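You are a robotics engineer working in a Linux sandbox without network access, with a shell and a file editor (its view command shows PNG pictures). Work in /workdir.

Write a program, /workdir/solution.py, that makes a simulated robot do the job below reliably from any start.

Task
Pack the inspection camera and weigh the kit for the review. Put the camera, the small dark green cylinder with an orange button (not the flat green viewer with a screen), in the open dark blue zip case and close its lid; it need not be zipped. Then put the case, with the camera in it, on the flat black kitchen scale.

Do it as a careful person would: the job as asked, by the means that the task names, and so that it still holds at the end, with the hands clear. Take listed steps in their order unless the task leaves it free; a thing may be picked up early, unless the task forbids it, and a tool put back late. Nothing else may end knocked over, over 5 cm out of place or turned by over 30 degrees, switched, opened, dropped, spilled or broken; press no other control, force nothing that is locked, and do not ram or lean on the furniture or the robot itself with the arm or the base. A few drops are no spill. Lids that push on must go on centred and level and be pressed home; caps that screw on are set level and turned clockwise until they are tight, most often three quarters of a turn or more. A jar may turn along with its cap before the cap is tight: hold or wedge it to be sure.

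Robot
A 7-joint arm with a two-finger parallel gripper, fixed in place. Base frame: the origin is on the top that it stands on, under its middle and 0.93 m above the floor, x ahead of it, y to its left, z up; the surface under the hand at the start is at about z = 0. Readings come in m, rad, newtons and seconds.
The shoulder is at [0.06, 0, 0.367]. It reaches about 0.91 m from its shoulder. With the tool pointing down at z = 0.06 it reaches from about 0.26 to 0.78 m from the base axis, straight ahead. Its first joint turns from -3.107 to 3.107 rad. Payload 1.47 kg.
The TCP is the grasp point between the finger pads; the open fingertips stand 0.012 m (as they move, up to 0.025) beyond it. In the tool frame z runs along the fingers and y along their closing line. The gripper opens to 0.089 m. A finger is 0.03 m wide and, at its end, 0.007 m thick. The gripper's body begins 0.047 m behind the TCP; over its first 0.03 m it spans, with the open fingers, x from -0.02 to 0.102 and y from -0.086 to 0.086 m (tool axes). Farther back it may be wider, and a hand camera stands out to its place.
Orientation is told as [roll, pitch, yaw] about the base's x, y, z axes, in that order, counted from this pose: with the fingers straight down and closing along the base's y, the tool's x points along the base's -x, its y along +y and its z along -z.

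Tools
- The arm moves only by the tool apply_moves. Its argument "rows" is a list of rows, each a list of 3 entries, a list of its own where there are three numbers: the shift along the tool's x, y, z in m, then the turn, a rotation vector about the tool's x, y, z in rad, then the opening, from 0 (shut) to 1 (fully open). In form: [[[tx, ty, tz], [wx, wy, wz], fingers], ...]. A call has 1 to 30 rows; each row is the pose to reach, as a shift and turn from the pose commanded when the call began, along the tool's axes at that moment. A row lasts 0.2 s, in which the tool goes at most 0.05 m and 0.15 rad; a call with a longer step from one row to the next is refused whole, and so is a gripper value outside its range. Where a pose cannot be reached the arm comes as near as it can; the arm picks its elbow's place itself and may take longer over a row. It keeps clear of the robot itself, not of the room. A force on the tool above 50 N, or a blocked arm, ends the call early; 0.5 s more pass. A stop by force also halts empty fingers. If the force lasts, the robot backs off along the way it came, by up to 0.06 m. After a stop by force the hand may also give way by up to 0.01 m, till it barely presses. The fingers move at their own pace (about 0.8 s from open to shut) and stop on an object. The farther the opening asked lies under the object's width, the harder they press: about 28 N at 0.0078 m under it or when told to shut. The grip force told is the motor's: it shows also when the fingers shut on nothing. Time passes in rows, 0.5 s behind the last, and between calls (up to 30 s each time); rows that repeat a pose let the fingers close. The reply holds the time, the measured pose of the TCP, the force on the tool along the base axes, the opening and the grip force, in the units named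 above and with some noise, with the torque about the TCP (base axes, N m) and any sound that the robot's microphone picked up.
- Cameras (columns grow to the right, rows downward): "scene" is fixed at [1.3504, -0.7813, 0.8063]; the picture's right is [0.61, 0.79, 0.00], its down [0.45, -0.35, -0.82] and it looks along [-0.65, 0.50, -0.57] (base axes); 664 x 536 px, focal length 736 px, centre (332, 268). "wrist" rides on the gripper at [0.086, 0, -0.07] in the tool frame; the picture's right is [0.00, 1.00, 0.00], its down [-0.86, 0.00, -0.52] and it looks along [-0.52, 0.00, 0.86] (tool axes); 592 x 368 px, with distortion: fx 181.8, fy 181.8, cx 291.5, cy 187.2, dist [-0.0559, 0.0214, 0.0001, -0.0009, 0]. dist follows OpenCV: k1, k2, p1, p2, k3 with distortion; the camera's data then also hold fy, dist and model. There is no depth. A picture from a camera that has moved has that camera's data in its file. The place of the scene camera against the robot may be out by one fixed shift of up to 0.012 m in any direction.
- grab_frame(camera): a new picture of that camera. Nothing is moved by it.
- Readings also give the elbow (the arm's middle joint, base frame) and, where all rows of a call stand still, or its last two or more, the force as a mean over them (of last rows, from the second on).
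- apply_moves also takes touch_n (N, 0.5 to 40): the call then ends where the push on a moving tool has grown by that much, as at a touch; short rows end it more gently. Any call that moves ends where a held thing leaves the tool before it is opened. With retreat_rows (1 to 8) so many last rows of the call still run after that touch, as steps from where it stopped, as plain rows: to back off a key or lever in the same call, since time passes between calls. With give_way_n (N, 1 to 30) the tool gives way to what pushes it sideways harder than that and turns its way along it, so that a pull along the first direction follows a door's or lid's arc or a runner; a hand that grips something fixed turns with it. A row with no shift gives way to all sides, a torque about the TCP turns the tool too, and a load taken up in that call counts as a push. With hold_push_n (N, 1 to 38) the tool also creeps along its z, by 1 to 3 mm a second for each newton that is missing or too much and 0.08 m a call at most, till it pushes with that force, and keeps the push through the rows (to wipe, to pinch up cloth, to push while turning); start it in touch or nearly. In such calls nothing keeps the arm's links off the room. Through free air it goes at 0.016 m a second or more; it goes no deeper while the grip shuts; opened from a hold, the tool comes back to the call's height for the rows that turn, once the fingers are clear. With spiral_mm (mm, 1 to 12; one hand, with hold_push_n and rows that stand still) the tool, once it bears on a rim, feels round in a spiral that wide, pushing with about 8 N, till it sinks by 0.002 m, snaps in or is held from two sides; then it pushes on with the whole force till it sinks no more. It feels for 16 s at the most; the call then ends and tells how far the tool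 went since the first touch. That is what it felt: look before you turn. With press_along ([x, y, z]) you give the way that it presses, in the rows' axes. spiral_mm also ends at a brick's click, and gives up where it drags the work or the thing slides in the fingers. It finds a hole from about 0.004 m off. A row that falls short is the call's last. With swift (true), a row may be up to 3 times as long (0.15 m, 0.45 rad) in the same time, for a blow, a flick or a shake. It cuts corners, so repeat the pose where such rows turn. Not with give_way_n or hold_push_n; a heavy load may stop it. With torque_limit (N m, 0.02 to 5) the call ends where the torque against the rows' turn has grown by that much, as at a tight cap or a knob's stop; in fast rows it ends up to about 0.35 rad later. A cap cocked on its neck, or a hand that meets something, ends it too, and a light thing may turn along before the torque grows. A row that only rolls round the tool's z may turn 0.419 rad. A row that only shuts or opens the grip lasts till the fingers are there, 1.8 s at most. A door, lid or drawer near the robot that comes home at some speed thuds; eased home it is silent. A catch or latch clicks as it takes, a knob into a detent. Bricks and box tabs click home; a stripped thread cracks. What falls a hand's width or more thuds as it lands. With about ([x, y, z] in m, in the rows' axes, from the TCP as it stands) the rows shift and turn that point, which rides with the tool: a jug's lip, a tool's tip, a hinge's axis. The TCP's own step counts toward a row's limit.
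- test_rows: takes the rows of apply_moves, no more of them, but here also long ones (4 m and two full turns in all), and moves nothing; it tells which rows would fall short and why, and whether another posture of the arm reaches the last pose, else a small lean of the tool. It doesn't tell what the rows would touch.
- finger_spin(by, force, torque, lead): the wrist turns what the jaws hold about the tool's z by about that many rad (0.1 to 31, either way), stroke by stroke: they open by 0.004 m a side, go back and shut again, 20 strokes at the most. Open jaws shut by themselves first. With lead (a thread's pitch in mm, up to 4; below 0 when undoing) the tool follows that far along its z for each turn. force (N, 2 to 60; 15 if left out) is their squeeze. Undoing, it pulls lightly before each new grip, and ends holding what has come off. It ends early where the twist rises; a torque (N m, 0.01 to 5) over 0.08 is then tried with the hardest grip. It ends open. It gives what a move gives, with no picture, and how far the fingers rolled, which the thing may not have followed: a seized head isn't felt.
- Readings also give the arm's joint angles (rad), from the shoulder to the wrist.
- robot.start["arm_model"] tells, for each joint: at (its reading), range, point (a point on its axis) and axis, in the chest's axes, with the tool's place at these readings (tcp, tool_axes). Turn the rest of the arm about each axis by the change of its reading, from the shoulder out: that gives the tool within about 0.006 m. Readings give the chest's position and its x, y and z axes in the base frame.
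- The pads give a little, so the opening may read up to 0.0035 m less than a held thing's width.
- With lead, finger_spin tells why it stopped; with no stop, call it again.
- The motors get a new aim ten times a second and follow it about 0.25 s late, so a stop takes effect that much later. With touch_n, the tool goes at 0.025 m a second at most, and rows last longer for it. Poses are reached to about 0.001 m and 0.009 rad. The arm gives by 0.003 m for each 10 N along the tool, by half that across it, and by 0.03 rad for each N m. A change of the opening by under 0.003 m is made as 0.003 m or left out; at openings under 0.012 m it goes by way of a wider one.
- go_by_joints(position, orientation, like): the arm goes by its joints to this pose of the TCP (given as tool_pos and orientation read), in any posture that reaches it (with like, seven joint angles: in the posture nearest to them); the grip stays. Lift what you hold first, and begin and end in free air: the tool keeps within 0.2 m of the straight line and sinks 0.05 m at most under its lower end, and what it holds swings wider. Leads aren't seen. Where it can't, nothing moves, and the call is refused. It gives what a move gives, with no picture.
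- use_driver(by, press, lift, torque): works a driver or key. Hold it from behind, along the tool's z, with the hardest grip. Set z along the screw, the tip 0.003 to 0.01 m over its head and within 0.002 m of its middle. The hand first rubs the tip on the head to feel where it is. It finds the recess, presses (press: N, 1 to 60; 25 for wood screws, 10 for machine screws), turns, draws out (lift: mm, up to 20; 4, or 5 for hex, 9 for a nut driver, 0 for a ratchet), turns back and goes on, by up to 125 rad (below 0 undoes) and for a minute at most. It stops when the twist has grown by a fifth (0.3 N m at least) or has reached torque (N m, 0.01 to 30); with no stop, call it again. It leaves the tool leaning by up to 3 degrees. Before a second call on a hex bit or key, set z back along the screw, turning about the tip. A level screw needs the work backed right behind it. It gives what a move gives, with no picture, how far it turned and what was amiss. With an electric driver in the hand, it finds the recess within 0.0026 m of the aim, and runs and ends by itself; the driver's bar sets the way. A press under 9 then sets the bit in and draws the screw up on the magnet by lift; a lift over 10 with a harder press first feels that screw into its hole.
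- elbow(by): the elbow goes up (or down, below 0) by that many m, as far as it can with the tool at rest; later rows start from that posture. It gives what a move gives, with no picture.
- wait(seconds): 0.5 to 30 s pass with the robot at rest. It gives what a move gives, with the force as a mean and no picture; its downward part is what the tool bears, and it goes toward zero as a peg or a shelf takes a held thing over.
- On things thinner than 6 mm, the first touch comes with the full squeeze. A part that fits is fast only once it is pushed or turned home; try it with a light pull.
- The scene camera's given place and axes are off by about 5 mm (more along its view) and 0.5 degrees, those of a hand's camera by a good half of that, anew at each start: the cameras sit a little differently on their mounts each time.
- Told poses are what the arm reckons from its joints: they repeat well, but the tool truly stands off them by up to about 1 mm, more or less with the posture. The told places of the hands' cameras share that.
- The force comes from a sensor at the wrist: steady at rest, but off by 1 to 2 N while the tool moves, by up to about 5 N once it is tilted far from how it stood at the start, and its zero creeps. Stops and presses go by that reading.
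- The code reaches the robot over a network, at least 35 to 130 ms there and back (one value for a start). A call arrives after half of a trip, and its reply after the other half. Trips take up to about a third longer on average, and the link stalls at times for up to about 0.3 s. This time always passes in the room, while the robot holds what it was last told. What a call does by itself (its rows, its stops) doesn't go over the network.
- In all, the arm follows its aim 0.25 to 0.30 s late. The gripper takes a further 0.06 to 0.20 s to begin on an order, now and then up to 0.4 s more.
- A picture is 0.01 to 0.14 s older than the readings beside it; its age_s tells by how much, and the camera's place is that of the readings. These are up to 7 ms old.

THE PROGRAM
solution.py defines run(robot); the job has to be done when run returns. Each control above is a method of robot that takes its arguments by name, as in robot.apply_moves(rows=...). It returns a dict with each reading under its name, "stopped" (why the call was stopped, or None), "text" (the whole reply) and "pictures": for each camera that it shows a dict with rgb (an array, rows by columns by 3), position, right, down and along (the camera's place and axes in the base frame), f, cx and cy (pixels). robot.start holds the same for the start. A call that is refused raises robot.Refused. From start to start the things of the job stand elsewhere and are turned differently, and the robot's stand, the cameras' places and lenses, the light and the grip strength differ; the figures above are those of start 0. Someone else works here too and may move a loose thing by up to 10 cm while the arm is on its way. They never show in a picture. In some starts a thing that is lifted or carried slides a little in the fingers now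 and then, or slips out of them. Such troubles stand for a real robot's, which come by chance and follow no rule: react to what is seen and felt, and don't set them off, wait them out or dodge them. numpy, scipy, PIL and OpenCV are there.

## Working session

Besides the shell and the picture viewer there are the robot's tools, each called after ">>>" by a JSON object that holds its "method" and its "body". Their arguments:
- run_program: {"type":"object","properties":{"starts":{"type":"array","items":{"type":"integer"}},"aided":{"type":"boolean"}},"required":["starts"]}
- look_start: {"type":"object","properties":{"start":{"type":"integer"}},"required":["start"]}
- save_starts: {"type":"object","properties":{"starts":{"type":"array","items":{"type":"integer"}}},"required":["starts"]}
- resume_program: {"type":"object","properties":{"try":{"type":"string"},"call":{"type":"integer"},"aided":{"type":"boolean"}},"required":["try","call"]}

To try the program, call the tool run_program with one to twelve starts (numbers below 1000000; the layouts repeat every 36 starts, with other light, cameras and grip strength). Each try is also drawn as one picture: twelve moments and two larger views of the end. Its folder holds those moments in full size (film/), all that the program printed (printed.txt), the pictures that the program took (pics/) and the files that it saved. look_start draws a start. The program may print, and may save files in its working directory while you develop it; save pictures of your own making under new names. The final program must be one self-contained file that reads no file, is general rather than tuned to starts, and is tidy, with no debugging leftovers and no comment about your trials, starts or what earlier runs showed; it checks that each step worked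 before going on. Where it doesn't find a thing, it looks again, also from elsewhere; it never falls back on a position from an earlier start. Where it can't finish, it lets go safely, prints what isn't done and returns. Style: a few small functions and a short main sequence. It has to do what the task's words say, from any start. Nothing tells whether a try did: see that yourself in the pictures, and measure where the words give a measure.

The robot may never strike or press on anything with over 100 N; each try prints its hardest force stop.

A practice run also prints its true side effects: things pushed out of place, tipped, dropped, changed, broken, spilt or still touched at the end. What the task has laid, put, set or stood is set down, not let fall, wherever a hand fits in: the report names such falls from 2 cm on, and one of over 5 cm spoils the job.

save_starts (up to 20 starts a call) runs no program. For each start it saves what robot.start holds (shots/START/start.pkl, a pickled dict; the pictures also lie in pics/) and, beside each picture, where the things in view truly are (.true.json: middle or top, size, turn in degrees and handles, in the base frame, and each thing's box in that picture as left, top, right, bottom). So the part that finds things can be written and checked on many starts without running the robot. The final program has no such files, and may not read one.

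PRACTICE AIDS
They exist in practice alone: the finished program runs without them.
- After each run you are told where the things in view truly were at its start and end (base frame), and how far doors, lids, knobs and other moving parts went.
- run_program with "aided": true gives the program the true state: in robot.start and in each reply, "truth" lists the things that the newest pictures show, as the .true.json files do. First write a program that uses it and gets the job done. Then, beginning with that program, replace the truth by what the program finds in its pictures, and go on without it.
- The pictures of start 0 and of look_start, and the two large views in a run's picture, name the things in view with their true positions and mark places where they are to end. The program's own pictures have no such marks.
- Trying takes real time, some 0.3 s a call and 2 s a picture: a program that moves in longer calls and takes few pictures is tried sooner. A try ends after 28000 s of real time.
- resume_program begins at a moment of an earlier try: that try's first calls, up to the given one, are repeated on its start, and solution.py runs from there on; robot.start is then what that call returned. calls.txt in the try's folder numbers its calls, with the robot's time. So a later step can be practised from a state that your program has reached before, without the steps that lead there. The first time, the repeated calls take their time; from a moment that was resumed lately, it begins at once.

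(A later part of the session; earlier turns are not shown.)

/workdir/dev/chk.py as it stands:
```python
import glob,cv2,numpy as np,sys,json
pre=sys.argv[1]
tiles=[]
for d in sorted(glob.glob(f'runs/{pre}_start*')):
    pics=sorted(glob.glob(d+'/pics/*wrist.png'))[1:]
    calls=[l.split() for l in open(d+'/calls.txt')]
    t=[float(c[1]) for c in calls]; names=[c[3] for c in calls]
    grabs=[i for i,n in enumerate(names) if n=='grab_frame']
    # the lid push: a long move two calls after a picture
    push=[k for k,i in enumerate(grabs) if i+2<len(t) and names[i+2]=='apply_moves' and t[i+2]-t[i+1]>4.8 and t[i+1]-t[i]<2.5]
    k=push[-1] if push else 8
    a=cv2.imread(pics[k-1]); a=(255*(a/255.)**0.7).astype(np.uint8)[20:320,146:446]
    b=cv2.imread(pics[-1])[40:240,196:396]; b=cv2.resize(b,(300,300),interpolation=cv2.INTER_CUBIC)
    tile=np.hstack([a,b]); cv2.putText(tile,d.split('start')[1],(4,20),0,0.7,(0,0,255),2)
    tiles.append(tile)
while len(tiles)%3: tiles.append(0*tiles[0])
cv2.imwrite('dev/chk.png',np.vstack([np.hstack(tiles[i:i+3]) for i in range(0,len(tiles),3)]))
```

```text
truly, at the end (base frame, m): zip case middle [0.729, -0.454, 0.028], turned -91.0 degrees; zip case lid middle [0.729, -0.454, 0.051], turned to 0.0 degrees (shut 0.0, open 178.0); kitchen scale middle [0.714, -0.438, 0.009], turned -136.0 degrees; power bank middle [0.527, -0.272, 0.011], turned 135.0 degrees; cradle plug middle [0.474, -0.219, 0.011], turned 135.0 degrees; kitchen scale tare button middle [0.632, -0.422, 0.019], slid to -0.0 (shut 0.0, open 0.002); white charging lead middle [0.565, -0.451, 0.002]; quick start card middle [0.516, -0.474, 0.0], turned -45.0 degrees; charging cradle middle [0.58, -0.177, 0.014], turned -45.0 degrees; small white plug middle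 [0.517, -0.486, 0.004], turned -119.0 degrees; big white plug middle [0.53, -0.495, 0.004], turned -131.0 degrees; cradle lead middle [0.483, -0.146, 0.003]; case zip middle [0.673, -0.501, 0.036], slid to 0.0 (shut 0.104, open 0.0); camera box dust flap middle [0.845, -0.34, 0.092], turned to 88.8 degrees (shut 0.0, open 140.0); camera box inner flap middle [0.826, -0.327, 0.047], turned to 93.0 degrees (shut 0.0, open 150.0); camera box end flap middle [0.843, -0.365, 0.048], turned to 90.0 degrees (shut 0.0, open 160.0)
truly, parts that move: zip case lid turns from 0 (shut) to 178 (open) degrees: 115 at the start, -0 to 115 on the way, 0 at the end; viewer still button slides from 0 (shut) to 2 (open) mm: -0 at the start, -0 to -0 on the way, -0 at the end; viewer power button slides from 0 (shut) to 2 (open) mm: -0 at the start, -0 to -0 on the way, -0 at the end; stick tip section slides from 0 (shut) to 218 (open) mm: 0 at the start, 0 to 0 on the way, 0 at the end; camera light button slides from 0 (shut) to 2 (open) mm: -0 at the start, -0 to -0 on the way, -0 at the end; camera power button slides from 0 (shut) to 2 (open) mm: -0 at the start, -0 to -0 on the way, -0 at the end; stick first section slides from 0 (shut) to 218 (open) mm: 0 at the start, 0 to 0 on the way, 0 at the end; stick second section slides from 0 (shut) to 218 (open) mm: 0 at the start, 0 to 0 on the way, 0 at the end
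The camera is in the shut case, and the case is on the scale.

start 262: the program ran to its end; ended at 150 s after 98 calls; force stops 0; side effects: none; picture: runs/040_start262/film.png
truly, at the start (base frame, m): inspection camera middle [0.395, 0.058, 0.013], turned -37.0 degrees; zip case middle [0.705, -0.064, 0.01], turned -137.0 degrees; zip case lid middle [0.758, -0.013, 0.052], turned to 115.5 degrees (shut 0.0, open 178.0); kitchen scale middle [0.662, -0.441, 0.009], turned -134.0 degrees; camera light button middle [0.395, 0.058, 0.026], slid to -0.0 (shut 0.0, open 0.002); camera power button middle [0.382, 0.068, 0.026], slid to -0.0 (shut 0.0, open 0.002); telescopic stick middle [0.588, 0.181, 0.01], turned 147.0 degrees; stick tip section middle [0.565, 0.215, 0.01], slid to 0.0 (shut 0.0, open 0.218); viewer power button middle [0.335, -0.041, 0.019], slid to -0.0 (shut 0.0, open 0.002); wrist cord middle [0.625, 0.017, 0.002]; viewer still button middle [0.315, -0.061, 0.019], slid to -0.0 (shut 0.0, open 0.002); camera viewer middle [0.29, -0.014, 0.009], turned -50.0 degrees; case zip middle [0.632, -0.057, 0.018], slid to 0.0 (shut 0.104, open 0.0); hook tip middle [0.262, 0.17, 0.03], turned -76.0 degrees; lid pocket cord middle [0.724, 0.017, 0.054]; lid pocket cord middle [0.733, 0.008, 0.054]
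truly, at the end (base frame, m): zip case middle [0.669, -0.447, 0.028], turned 180.0 degrees; zip case lid middle [0.669, -0.447, 0.051], turned to 0.0 degrees (shut 0.0, open 178.0); kitchen scale middle [0.662, -0.441, 0.009], turned -134.0 degrees; case zip middle [0.62, -0.392, 0.036], slid to 0.0 (shut 0.104, open 0.0); power bank middle [0.527, -0.272, 0.011], turned 135.0 degrees; kitchen scale tare button middle [0.579, -0.428, 0.019], slid to -0.0 (shut 0.0, open 0.002); white charging lead middle [0.565, -0.461, 0.019]; cradle plug middle [0.474, -0.219, 0.011], turned 135.0 degrees; quick start card middle [0.516, -0.474, 0.0], turned -45.0 degrees; small white plug middle [0.517, -0.486, 0.004], turned -54.0 degrees; big white plug middle [0.53, -0.495, 0.004], turned -44.0 degrees; charging cradle middle [0.58, -0.177, 0.014], turned -45.0 degrees; cradle lead middle [0.483, -0.146, 0.003]; camera box dust flap middle [0.845, -0.34, 0.092], turned to 88.8 degrees (shut 0.0, open 140.0); camera box inner flap middle [0.826, -0.327, 0.047], turned to 93.0 degrees (shut 0.0, open 150.0); camera box end flap middle [0.843, -0.365, 0.048], turned to 90.0 degrees (shut 0.0, open 160.0)
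truly, parts that move: zip case lid turns from 0 (shut) to 178 (open) degrees: 115.5 at the start, -0 to 115.5 on the way, 0 at the end; camera light button slides from 0 (shut) to 2 (open) mm: -0 at the start, -0 to -0 on the way, -0 at the end; camera power button slides from 0 (shut) to 2 (open) mm: -0 at the start, -0 to -0 on the way, -0 at the end; stick tip section slides from 0 (shut) to 218 (open) mm: 0 at the start, 0 to 0 on the way, 0 at the end; viewer power button slides from 0 (shut) to 2 (open) mm: -0 at the start, -0 to -0 on the way, -0 at the end; viewer still button slides from 0 (shut) to 2 (open) mm: -0 at the start, -0 to -0 on the way, -0 at the end; case zip slides from 104 (shut) to 0 (open) mm: 0 at the start, 0 to 0 on the way, 0 at the end; stick first section slides from 0 (shut) to 218 (open) mm: 0 at the start, 0 to 0 on the way, 0 at the end
The camera is in the shut case, and the case is on the scale.

start 265: the program ran to its end; ended at 143 s after 94 calls; force stops 0; side effects: none; picture: runs/040_start265/film.png
truly, at the start (base frame, m): inspection camera middle [0.395, 0.058, 0.013], turned -37.0 degrees; zip case middle [0.678, -0.107, 0.01], turned -137.0 degrees; zip case lid middle [0.731, -0.057, 0.052], turned to 114.8 degrees (shut 0.0, open 178.0); kitchen scale middle [0.654, -0.396, 0.009], turned -30.0 degrees; camera light button middle [0.395, 0.058, 0.026], slid to -0.0 (shut 0.0, open 0.002); camera power button middle [0.382, 0.068, 0.026], slid to -0.0 (shut 0.0, open 0.002); viewer power button middle [0.335, -0.041, 0.019], slid to -0.0 (shut 0.0, open 0.002); viewer still button middle [0.315, -0.061, 0.019], slid to -0.0 (shut 0.0, open 0.002); cradle lead middle [0.483, -0.146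, 0.003]; case zip middle [0.604, -0.101, 0.018], slid to 0.0 (shut 0.104, open 0.0); camera viewer middle [0.29, -0.014, 0.009], turned -50.0 degrees; wrist cord middle [0.625, 0.017, 0.002]; lid pocket cord middle [0.696, -0.026, 0.054]; lid pocket cord middle [0.705, -0.036, 0.054]; cradle plug middle [0.474, -0.219, 0.011], turned 135.0 degrees; charging cradle middle [0.58, -0.177, 0.014], turned -45.0 degrees
truly, at the end (base frame, m): zip case middle [0.655, -0.393, 0.028], turned -120.0 degrees; zip case lid middle [0.655, -0.393, 0.051], turned to 0.0 degrees (shut 0.0, open 178.0); kitchen scale middle [0.654, -0.396, 0.009], turned -30.0 degrees; case zip middle [0.583, -0.408, 0.036], slid to 0.0 (shut 0.104, open 0.0); power bank middle [0.527, -0.272, 0.011], turned 135.0 degrees; cradle plug middle [0.474, -0.219, 0.011], turned 135.0 degrees; white charging lead middle [0.569, -0.463, 0.015]; charging cradle middle [0.58, -0.177, 0.014], turned -45.0 degrees; quick start card middle [0.516, -0.474, 0.0], turned -45.0 degrees; small white plug middle [0.517, -0.486, 0.004], turned -21.0 degrees; big white plug middle [0.53, -0.495, 0.004], turned -9.0 degrees; cradle lead middle [0.483, -0.146, 0.003]; kitchen scale tare button middle [0.661, -0.48, 0.019], slid to -0.0 (shut 0.0, open 0.002); camera box dust flap middle [0.845, -0.34, 0.092], turned to 88.8 degrees (shut 0.0, open 140.0); camera box inner flap middle [0.826, -0.327, 0.047], turned to 93.0 degrees (shut 0.0, open 150.0); camera box end flap middle [0.843, -0.365, 0.048], turned to 90.0 degrees (shut 0.0, open 160.0)
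truly, parts that move: zip case lid turns from 0 (shut) to 178 (open) degrees: 114.8 at the start, -0 to 114.8 on the way, 0 at the end; camera light button slides from 0 (shut) to 2 (open) mm: -0 at the start, -0 to -0 on the way, -0 at the end; camera power button slides from 0 (shut) to 2 (open) mm: -0 at the start, -0 to -0 on the way, -0 at the end; viewer power button slides from 0 (shut) to 2 (open) mm: -0 at the start, -0 to -0 on the way, -0 at the end; viewer still button slides from 0 (shut) to 2 (open) mm: -0 at the start, -0 to -0 on the way, -0 at the end; case zip slides from 104 (shut) to 0 (open) mm: 0 at the start, 0 to 0 on the way, 0 at the end; stick tip section slides from 0 (shut) to 218 (open) mm: 0 at the start, 0 to 0 on the way, 0 at the end; stick first section slides from 0 (shut) to 218 (open) mm: 0 at the start, 0 to 0 on the way, 0 at the end
The camera is in the shut case, and the case is on the scale.

start 267: the program ran to its end; ended at 206 s after 127 calls; force stops 0; side effects: none; picture: runs/040_start267/film.png
truly, at the start (base frame, m): inspection camera middle [0.36, 0.093, 0.013], turned -37.0 degrees; zip case middle [0.734, -0.033, 0.01], turned -40.0 degrees; zip case lid middle [0.678, 0.014, 0.052], turned to 115.0 degrees (shut 0.0, open 178.0); kitchen scale middle [0.63, -0.384, 0.009], turned 30.0 degrees; cradle plug middle [0.438, -0.183, 0.011], turned 135.0 degrees; viewer still button middle [0.279, -0.026, 0.019], slid to -0.0 (shut 0.0, open 0.002); power bank middle [0.492, -0.237, 0.011], turned 135.0 degrees; viewer power button middle [0.3, -0.006, 0.019], slid to -0.0 (shut 0.0, open 0.002); cradle lead middle [0.448, -0.11, 0.003]; camera viewer middle [0.255, 0.021, 0.009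], turned -50.0 degrees; quick start card middle [0.481, -0.438, 0.0], turned -45.0 degrees; small white plug middle [0.481, -0.451, 0.004], turned -129.0 degrees; big white plug middle [0.494, -0.46, 0.004], turned -113.0 degrees; charging cradle middle [0.544, -0.141, 0.014], turned -45.0 degrees; white charging lead middle [0.527, -0.414, 0.004]
truly, at the end (base frame, m): zip case middle [0.63, -0.385, 0.028], turned -45.0 degrees; zip case lid middle [0.63, -0.385, 0.051], turned to 0.0 degrees (shut 0.0, open 178.0); kitchen scale middle [0.63, -0.384, 0.009], turned 30.0 degrees; power bank middle [0.492, -0.237, 0.011], turned 135.0 degrees; white charging lead middle [0.527, -0.414, 0.004]; case zip middle [0.626, -0.458, 0.036], slid to 0.0 (shut 0.104, open 0.0); quick start card middle [0.481, -0.438, 0.0], turned -45.0 degrees; small white plug middle [0.481, -0.451, 0.004], turned -129.0 degrees; big white plug middle [0.494, -0.46, 0.004], turned -113.0 degrees; cradle plug middle [0.438, -0.183, 0.011], turned 135.0 degrees; charging cradle middle [0.544, -0.141, 0.014], turned -45.0 degrees; kitchen scale tare button middle [0.707, -0.419, 0.019], slid to -0.0 (shut 0.0, open 0.002); camera box dust flap middle [0.81, -0.304, 0.092], turned to 88.8 degrees (shut 0.0, open 140.0); cradle lead middle [0.448, -0.11, 0.003]; camera box inner flap middle [0.79, -0.291, 0.047], turned to 93.0 degrees (shut 0.0, open 150.0); camera box end flap middle [0.807, -0.329, 0.048], turned to 90.0 degrees (shut 0.0, open 160.0)
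truly, parts that move: zip case lid turns from 0 (shut) to 178 (open) degrees: 115 at the start, -0 to 115 on the way, 0 at the end; viewer still button slides from 0 (shut) to 2 (open) mm: -0 at the start, -0 to -0 on the way, -0 at the end; viewer power button slides from 0 (shut) to 2 (open) mm: -0 at the start, -0 to -0 on the way, -0 at the end; stick tip section slides from 0 (shut) to 218 (open) mm: 0 at the start, 0 to 0 on the way, 0 at the end; camera light button slides from 0 (shut) to 2 (open) mm: -0 at the start, -0 to -0 on the way, -0 at the end; camera power button slides from 0 (shut) to 2 (open) mm: -0 at the start, -0 to -0 on the way, -0 at the end; camera box dust flap turns from 0 (shut) to 140 (open) degrees: 88.8 at the start, 88.8 to 88.8 on the way, 88.8 at the end; camera box inner flap turns from 0 (shut) to 150 (open) degrees: 93 at the start, 93 to 93 on the way, 93 at the end
Trouble: the camera is no longer where it was.
The camera is in the shut case, and the case is on the scale.

start 271: the program ran to its end; ended at 194 s after 126 calls; force stops 0; side effects: none; picture: runs/040_start271/film.png
truly, at the start (base frame, m): inspection camera middle [0.36, 0.093, 0.013], turned -37.0 degrees; zip case middle [0.734, -0.033, 0.01], turned -40.0 degrees; zip case lid middle [0.678, 0.014, 0.052], turned to 115.0 degrees (shut 0.0, open 178.0); kitchen scale middle [0.675, -0.352, 0.009], turned -154.0 degrees; lid pocket cord middle [0.652, -0.024, 0.054]; lid pocket cord middle [0.66, -0.014, 0.054]; lid pocket cord middle [0.668, -0.004, 0.054]; lid pocket cord middle [0.678, 0.008, 0.054]; wrist cord middle [0.59, 0.052, 0.002]; telescopic stick middle [0.553, 0.216, 0.01], turned 147.0 degrees; cradle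 lead middle [0.448, -0.111, 0.003]; charging cradle middle [0.544, -0.141, 0.014], turned -45.0 degrees; stick first section middle [0.548, 0.223, 0.01], slid to 0.0 (shut 0.0, open 0.218); stick second section middle [0.546, 0.227, 0.01], slid to 0.0 (shut 0.0, open 0.218); stick third section middle [0.544, 0.23, 0.01], slid to 0.0 (shut 0.0, open 0.218); stick fourth section middle [0.541, 0.233, 0.01], slid to 0.0 (shut 0.0, open 0.218)
truly, at the end (base frame, m): zip case middle [0.679, -0.351, 0.028], turned -49.0 degrees; zip case lid middle [0.679, -0.351, 0.051], turned to 0.0 degrees (shut 0.0, open 178.0); kitchen scale middle [0.675, -0.352, 0.009], turned -154.0 degrees; kitchen scale tare button middle [0.601, -0.312, 0.019], slid to -0.0 (shut 0.0, open 0.002); power bank middle [0.491, -0.237, 0.011], turned 135.0 degrees; white charging lead middle [0.529, -0.416, 0.002]; charging cradle middle [0.544, -0.141, 0.014], turned -45.0 degrees; cradle plug middle [0.438, -0.184, 0.011], turned 135.0 degrees; case zip middle [0.669, -0.423, 0.036], slid to 0.0 (shut 0.104, open 0.0); quick start card middle [0.481, -0.438, 0.0], turned -45.0 degrees; small white plug middle [0.481, -0.451, 0.004], turned -119.0 degrees; big white plug middle [0.494, -0.46, 0.004], turned -131.0 degrees; camera box dust flap middle [0.81, -0.305, 0.092], turned to 88.8 degrees (shut 0.0, open 140.0); cradle lead middle [0.448, -0.111, 0.003]; camera box inner flap middle [0.79, -0.292, 0.047], turned to 93.0 degrees (shut 0.0, open 150.0); camera box end flap middle [0.807, -0.33, 0.048], turned to 90.0 degrees (shut 0.0, open 160.0)
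truly, parts that move: zip case lid turns from 0 (shut) to 178 (open) degrees: 115 at the start, -0 to 115 on the way, 0 at the end; stick first section slides from 0 (shut) to 218 (open) mm: 0 at the start, 0 to 0 on the way, 0 at the end; stick second section slides from 0 (shut) to 218 (open) mm: 0 at the start, 0 to 0 on the way, 0 at the end; stick third section slides from 0 (shut) to 218 (open) mm: 0 at the start, 0 to 0 on the way, 0 at the end; stick fourth section slides from 0 (shut) to 218 (open) mm: 0 at the start, 0 to 0 on the way, 0 at the end; viewer power button slides from 0 (shut) to 2 (open) mm: -0 at the start, -0 to -0 on the way, -0 at the end; stick tip section slides from 0 (shut) to 218 (open) mm: 0 at the start, 0 to 0 on the way, 0 at the end; viewer still button slides from 0 (shut) to 2 (open) mm: -0 at the start, -0 to -0 on the way, -0 at the end
Trouble: the case is sliding in the fingers.
The camera is in the shut case, and the case is on the scale.

start 273: the program ran to its end; ended at 245 s after 153 calls; force stops 0; side effects: none; picture: runs/040_start273/film.png
truly, at the start (base frame, m): inspection camera middle [0.36, 0.093, 0.013], turned -37.0 degrees; zip case middle [0.728, -0.043, 0.01], turned 137.0 degrees; zip case lid middle [0.781, -0.093, 0.052], turned to 115.0 degrees (shut 0.0, open 178.0); kitchen scale middle [0.649, -0.436, 0.009], turned 128.0 degrees; cradle plug middle [0.438, -0.183, 0.011], turned 135.0 degrees; power bank middle [0.492, -0.237, 0.011], turned 135.0 degrees; charging cradle middle [0.544, -0.141, 0.014], turned -45.0 degrees; cradle lead middle [0.448, -0.11, 0.003]; viewer power button middle [0.3, -0.006, 0.019], slid to -0.0 (shut 0.0, open 0.002); viewer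 still button middle [0.279, -0.026, 0.019], slid to -0.0 (shut 0.0, open 0.002); wrist cord middle [0.59, 0.052, 0.002]; white charging lead middle [0.529, -0.417, 0.002]; kitchen scale tare button middle [0.673, -0.355, 0.019], slid to -0.0 (shut 0.0, open 0.002); camera light button middle [0.36, 0.093, 0.026], slid to -0.0 (shut 0.0, open 0.002); quick start card middle [0.481, -0.438, 0.0], turned -45.0 degrees; lid pocket cord middle [0.781, -0.088, 0.054]
truly, at the end (base frame, m): zip case middle [0.649, -0.436, 0.028], turned 53.0 degrees; zip case lid middle [0.649, -0.436, 0.051], turned to -0.0 degrees (shut 0.0, open 178.0); kitchen scale middle [0.649, -0.436, 0.009], turned 128.0 degrees; white charging lead middle [0.529, -0.417, 0.002]; power bank middle [0.492, -0.237, 0.011], turned 135.0 degrees; quick start card middle [0.481, -0.438, 0.0], turned -45.0 degrees; small white plug middle [0.481, -0.451, 0.004], turned -153.0 degrees; big white plug middle [0.494, -0.459, 0.004], turned -131.0 degrees; kitchen scale tare button middle [0.673, -0.355, 0.019], slid to -0.0 (shut 0.0, open 0.002); cradle plug middle [0.438, -0.183, 0.011], turned 135.0 degrees; case zip middle [0.722, -0.43, 0.036], slid to 0.0 (shut 0.104, open 0.0); charging cradle middle [0.544, -0.141, 0.014], turned -45.0 degrees; camera box dust flap middle [0.81, -0.304, 0.092], turned to 88.8 degrees (shut 0.0, open 140.0); cradle lead middle [0.448, -0.11, 0.003]; camera box inner flap middle [0.79, -0.291, 0.047], turned to 93.0 degrees (shut 0.0, open 150.0); camera box end flap middle [0.807, -0.329, 0.048], turned to 90.0 degrees (shut 0.0, open 160.0)
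truly, parts that move: zip case lid turns from 0 (shut) to 178 (open) degrees: 115 at the start, -0 to 115.3 on the way, -0 at the end; viewer power button slides from 0 (shut) to 2 (open) mm: -0 at the start, -0 to -0 on the way, -0 at the end; viewer still button slides from 0 (shut) to 2 (open) mm: -0 at the start, -0 to -0 on the way, -0 at the end; kitchen scale tare button slides from 0 (shut) to 2 (open) mm: -0 at the start, -0 to -0 on the way, -0 at the end; camera light button slides from 0 (shut) to 2 (open) mm: -0 at the start, -0 to -0 on the way, -0 at the end; camera power button slides from 0 (shut) to 2 (open) mm: -0 at the start, -0 to -0 on the way, -0 at the end; stick first section slides from 0 (shut) to 218 (open) mm: 0 at the start, 0 to 0 on the way, 0 at the end; stick second section slides from 0 (shut) to 218 (open) mm: 0 at the start, 0 to 0 on the way, 0 at the end
Trouble: the case is sliding in the fingers.
Trouble: the thing slipped out of the fingers.
The camera is in the shut case, and the case is on the scale.

start 277: the program ran to its end; ended at 219 s after 130 calls; force stops 0; side effects: none; picture: runs/040_start277/film.png
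truly, at the start (base frame, m): inspection camera middle [0.36, 0.093, 0.013], turned -37.0 degrees; zip case middle [0.734, -0.033, 0.01], turned -40.0 degrees; zip case lid middle [0.678, 0.014, 0.052], turned to 115.0 degrees (shut 0.0, open 178.0); kitchen scale middle [0.692, -0.369, 0.009], turned -128.0 degrees; power bank middle [0.492, -0.237, 0.011], turned 135.0 degrees; quick start card middle [0.481, -0.438, 0.0], turned -45.0 degrees; small white plug middle [0.481, -0.451, 0.004], turned -119.0 degrees; cradle plug middle [0.438, -0.183, 0.011], turned 135.0 degrees; big white plug middle [0.494, -0.459, 0.004], turned -131.0 degrees; white charging lead middle [0.529, -0.416, 0.002]; kitchen scale tare button middle [0.608, -0.364, 0.019], slid to -0.0 (shut 0.0, open 0.002); cradle lead middle [0.448, -0.11, 0.003]; charging cradle middle [0.544, -0.141, 0.014], turned -45.0 degrees; viewer still button middle [0.279, -0.026, 0.019], slid to -0.0 (shut 0.0, open 0.002); viewer power button middle [0.3, -0.006, 0.019], slid to -0.0 (shut 0.0, open 0.002)
truly, at the end (base frame, m): zip case middle [0.706, -0.373, 0.028], turned -99.0 degrees; zip case lid middle [0.706, -0.373, 0.051], turned to 0.0 degrees (shut 0.0, open 178.0); kitchen scale middle [0.692, -0.369, 0.009], turned -128.0 degrees; power bank middle [0.492, -0.237, 0.011], turned 135.0 degrees; kitchen scale tare button middle [0.608, -0.364, 0.019], slid to -0.0 (shut 0.0, open 0.002); case zip middle [0.645, -0.413, 0.036], slid to 0.0 (shut 0.104, open 0.0); white charging lead middle [0.529, -0.416, 0.002]; charging cradle middle [0.544, -0.141, 0.014], turned -45.0 degrees; cradle plug middle [0.438, -0.183, 0.011], turned 135.0 degrees; quick start card middle [0.481, -0.438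, 0.0], turned -45.0 degrees; small white plug middle [0.481, -0.451, 0.004], turned -119.0 degrees; big white plug middle [0.494, -0.459, 0.004], turned -131.0 degrees; camera box dust flap middle [0.81, -0.304, 0.092], turned to 88.8 degrees (shut 0.0, open 140.0); camera box inner flap middle [0.79, -0.291, 0.047], turned to 93.0 degrees (shut 0.0, open 150.0); cradle lead middle [0.448, -0.11, 0.003]; camera box end flap middle [0.807, -0.329, 0.048], turned to 90.0 degrees (shut 0.0, open 160.0)
truly, parts that move: zip case lid turns from 0 (shut) to 178 (open) degrees: 115 at the start, -0 to 115 on the way, 0 at the end; kitchen scale tare button slides from 0 (shut) to 2 (open) mm: -0 at the start, -0 to -0 on the way, -0 at the end; viewer still button slides from 0 (shut) to 2 (open) mm: -0 at the start, -0 to -0 on the way, -0 at the end; viewer power button slides from 0 (shut) to 2 (open) mm: -0 at the start, -0 to -0 on the way, -0 at the end; camera light button slides from 0 (shut) to 2 (open) mm: -0 at the start, -0 to -0 on the way, -0 at the end; camera power button slides from 0 (shut) to 2 (open) mm: -0 at the start, -0 to -0 on the way, -0 at the end; camera box dust flap turns from 0 (shut) to 140 (open) degrees: 88.8 at the start, 88.8 to 88.8 on the way, 88.8 at the end; camera box inner flap turns from 0 (shut) to 150 (open) degrees: 93 at the start, 93 to 93 on the way, 93 at the end
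Trouble: the thing slipped out of the fingers.
The camera is in the shut case, and the case is on the scale.

start 280: the program ran to its end; ended at 154 s after 98 calls; force stops 0; side effects: none; picture: runs/040_start280/film.png
truly, at the start (base frame, m): inspection camera middle [0.395, 0.058, 0.013], turned -37.0 degrees; zip case middle [0.77, -0.068, 0.01], turned -40.0 degrees; zip case lid middle [0.713, -0.021, 0.052], turned to 115.0 degrees (shut 0.0, open 178.0); kitchen scale middle [0.671, -0.377, 0.009], turned 140.0 degrees; cradle lead middle [0.483, -0.146, 0.003]; cradle plug middle [0.474, -0.219, 0.011], turned 135.0 degrees; charging cradle middle [0.58, -0.177, 0.014], turned -45.0 degrees; power bank middle [0.527, -0.272, 0.011], turned 135.0 degrees; viewer power button middle [0.335, -0.041, 0.019], slid to -0.0 (shut 0.0, open 0.002); viewer still button middle [0.315, -0.061, 0.019], slid to -0.0 (shut 0.0, open 0.002); camera light button middle [0.395, 0.058, 0.026], slid to -0.0 (shut 0.0, open 0.002); camera power button middle [0.382, 0.068, 0.026], slid to -0.0 (shut 0.0, open 0.002); lid pocket cord middle [0.704, -0.039, 0.054]; wrist cord middle [0.625, 0.017, 0.002]; camera viewer middle [0.29, -0.014, 0.009], turned -50.0 degrees; lid pocket cord middle [0.714, -0.027, 0.054]
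truly, at the end (base frame, m): zip case middle [0.672, -0.376, 0.028], turned -115.0 degrees; zip case lid middle [0.672, -0.376, 0.051], turned to 0.0 degrees (shut 0.0, open 178.0); kitchen scale middle [0.671, -0.377, 0.009], turned 140.0 degrees; power bank middle [0.527, -0.272, 0.011], turned 135.0 degrees; case zip middle [0.601, -0.397, 0.036], slid to 0.0 (shut 0.104, open 0.0); cradle plug middle [0.474, -0.219, 0.011], turned 135.0 degrees; kitchen scale tare button middle [0.678, -0.293, 0.019], slid to -0.0 (shut 0.0, open 0.002); charging cradle middle [0.58, -0.177, 0.014], turned -45.0 degrees; white charging lead middle [0.563, -0.451, 0.004]; cradle lead middle [0.483, -0.146, 0.003]; quick start card middle [0.516, -0.474, 0.0], turned -45.0 degrees; small white plug middle [0.517, -0.486, 0.004], turned -104.0 degrees; big white plug middle [0.53, -0.495, 0.004], turned -111.0 degrees; camera box dust flap middle [0.845, -0.34, 0.092], turned to 88.8 degrees (shut 0.0, open 140.0); camera box inner flap middle [0.826, -0.327, 0.047], turned to 93.0 degrees (shut 0.0, open 150.0); camera box end flap middle [0.843, -0.365, 0.048], turned to 90.0 degrees (shut 0.0, open 160.0)
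truly, parts that move: zip case lid turns from 0 (shut) to 178 (open) degrees: 115 at the start, -0 to 115 on the way, 0 at the end; viewer power button slides from 0 (shut) to 2 (open) mm: -0 at the start, -0 to -0 on the way, -0 at the end; viewer still button slides from 0 (shut) to 2 (open) mm: -0 at the start, -0 to -0 on the way, -0 at the end; camera light button slides from 0 (shut) to 2 (open) mm: -0 at the start, -0 to -0 on the way, -0 at the end; camera power button slides from 0 (shut) to 2 (open) mm: -0 at the start, -0 to -0 on the way, -0 at the end; stick first section slides from 0 (shut) to 218 (open) mm: 0 at the start, 0 to 0 on the way, 0 at the end; stick tip section slides from 0 (shut) to 218 (open) mm: 0 at the start, 0 to 0 on the way, 0 at the end; stick second section slides from 0 (shut) to 218 (open) mm: 0 at the start, 0 to 0 on the way, 0 at the end
The camera is in the shut case, and the case is on the scale.

start 283: the program ran to its end; ended at 170 s after 112 calls; force stops 0; side effects: none; picture: runs/040_start283/film.png
truly, at the start (base frame, m): inspection camera middle [0.36, 0.093, 0.013], turned -37.0 degrees; zip case middle [0.734, -0.033, 0.01], turned -40.0 degrees; zip case lid middle [0.678, 0.014, 0.052], turned to 115.0 degrees (shut 0.0, open 178.0); kitchen scale middle [0.626, -0.37, 0.009], turned -53.0 degrees; camera light button middle [0.36, 0.093, 0.026], slid to -0.0 (shut 0.0, open 0.002); camera power button middle [0.346, 0.103, 0.026], slid to -0.0 (shut 0.0, open 0.002); viewer power button middle [0.3, -0.006, 0.019], slid to -0.0 (shut 0.0, open 0.002); telescopic stick middle [0.553, 0.216, 0.01], turned 147.0 degrees; stick tip section middle [0.53, 0.251, 0.01], slid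 to 0.0 (shut 0.0, open 0.218); viewer still button middle [0.279, -0.026, 0.019], slid to -0.0 (shut 0.0, open 0.002); wrist cord middle [0.59, 0.052, 0.002]; camera viewer middle [0.255, 0.021, 0.009], turned -50.0 degrees; lid pocket cord middle [0.652, -0.024, 0.054]; hook tip middle [0.226, 0.205, 0.03], turned -76.0 degrees; lid pocket cord middle [0.66, -0.014, 0.054]; lid pocket cord middle [0.668, -0.004, 0.054]
truly, at the end (base frame, m): zip case middle [0.627, -0.369, 0.028], turned -128.0 degrees; zip case lid middle [0.627, -0.369, 0.051], turned to 0.0 degrees (shut 0.0, open 178.0); kitchen scale middle [0.626, -0.37, 0.009], turned -53.0 degrees; case zip middle [0.554, -0.372, 0.036], slid to 0.0 (shut 0.104, open 0.0); power bank middle [0.491, -0.237, 0.011], turned 135.0 degrees; white charging lead middle [0.529, -0.422, 0.004]; kitchen scale tare button middle [0.6, -0.45, 0.019], slid to -0.0 (shut 0.0, open 0.002); quick start card middle [0.481, -0.438, 0.0], turned -45.0 degrees; small white plug middle [0.481, -0.451, 0.004], turned -127.0 degrees; big white plug middle [0.494, -0.46, 0.004], turned -167.0 degrees; cradle plug middle [0.438, -0.184, 0.011], turned 135.0 degrees; charging cradle middle [0.544, -0.141, 0.014], turned -45.0 degrees; camera box dust flap middle [0.81, -0.305, 0.092], turned to 88.8 degrees (shut 0.0, open 140.0); camera box inner flap middle [0.79, -0.292, 0.047], turned to 93.0 degrees (shut 0.0, open 150.0); cradle lead middle [0.448, -0.111, 0.003]; camera box end flap middle [0.807, -0.33, 0.048], turned to 90.0 degrees (shut 0.0, open 160.0)
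truly, parts that move: zip case lid turns from 0 (shut) to 178 (open) degrees: 115 at the start, -0 to 115 on the way, 0 at the end; camera light button slides from 0 (shut) to 2 (open) mm: -0 at the start, -0 to -0 on the way, -0 at the end; camera power button slides from 0 (shut) to 2 (open) mm: -0 at the start, -0 to -0 on the way, -0 at the end; viewer power button slides from 0 (shut) to 2 (open) mm: -0 at the start, -0 to -0 on the way, -0 at the end; stick tip section slides from 0 (shut) to 218 (open) mm: 0 at the start, 0 to 0 on the way, 0 at the end; viewer still button slides from 0 (shut) to 2 (open) mm: -0 at the start, -0 to -0 on the way, -0 at the end; camera box dust flap turns from 0 (shut) to 140 (open) degrees: 88.8 at the start, 88.8 to 88.8 on the way, 88.8 at the end; camera box inner flap turns from 0 (shut) to 150 (open) degrees: 93 at the start, 93 to 93 on the way, 93 at the end
Trouble: the thing slipped out of the fingers.
The camera is in the shut case, and the case is on the scale.
```

```bash
cd /workdir && cmp solution.py dev/core.py && echo same && python3 dev/chk.py 040 && ls runs | grep '^040' && for s in 273 277 283; do echo == $s; cat runs/040_start$s/printed.txt; done
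```

```text
same
040_start253
040_start256
040_start258
040_start261
040_start262
040_start265
040_start267
040_start271
040_start273
040_start277
040_start280
040_start283
== 273
Trouble: the case is sliding in the fingers.
Trouble: the thing slipped out of the fingers.
The camera is in the shut case, and the case is on the scale.
== 277
Trouble: the thing slipped out of the fingers.
The camera is in the shut case, and the case is on the scale.
== 283
Trouble: the thing slipped out of the fingers.
The camera is in the shut case, and the case is on the scale.
```

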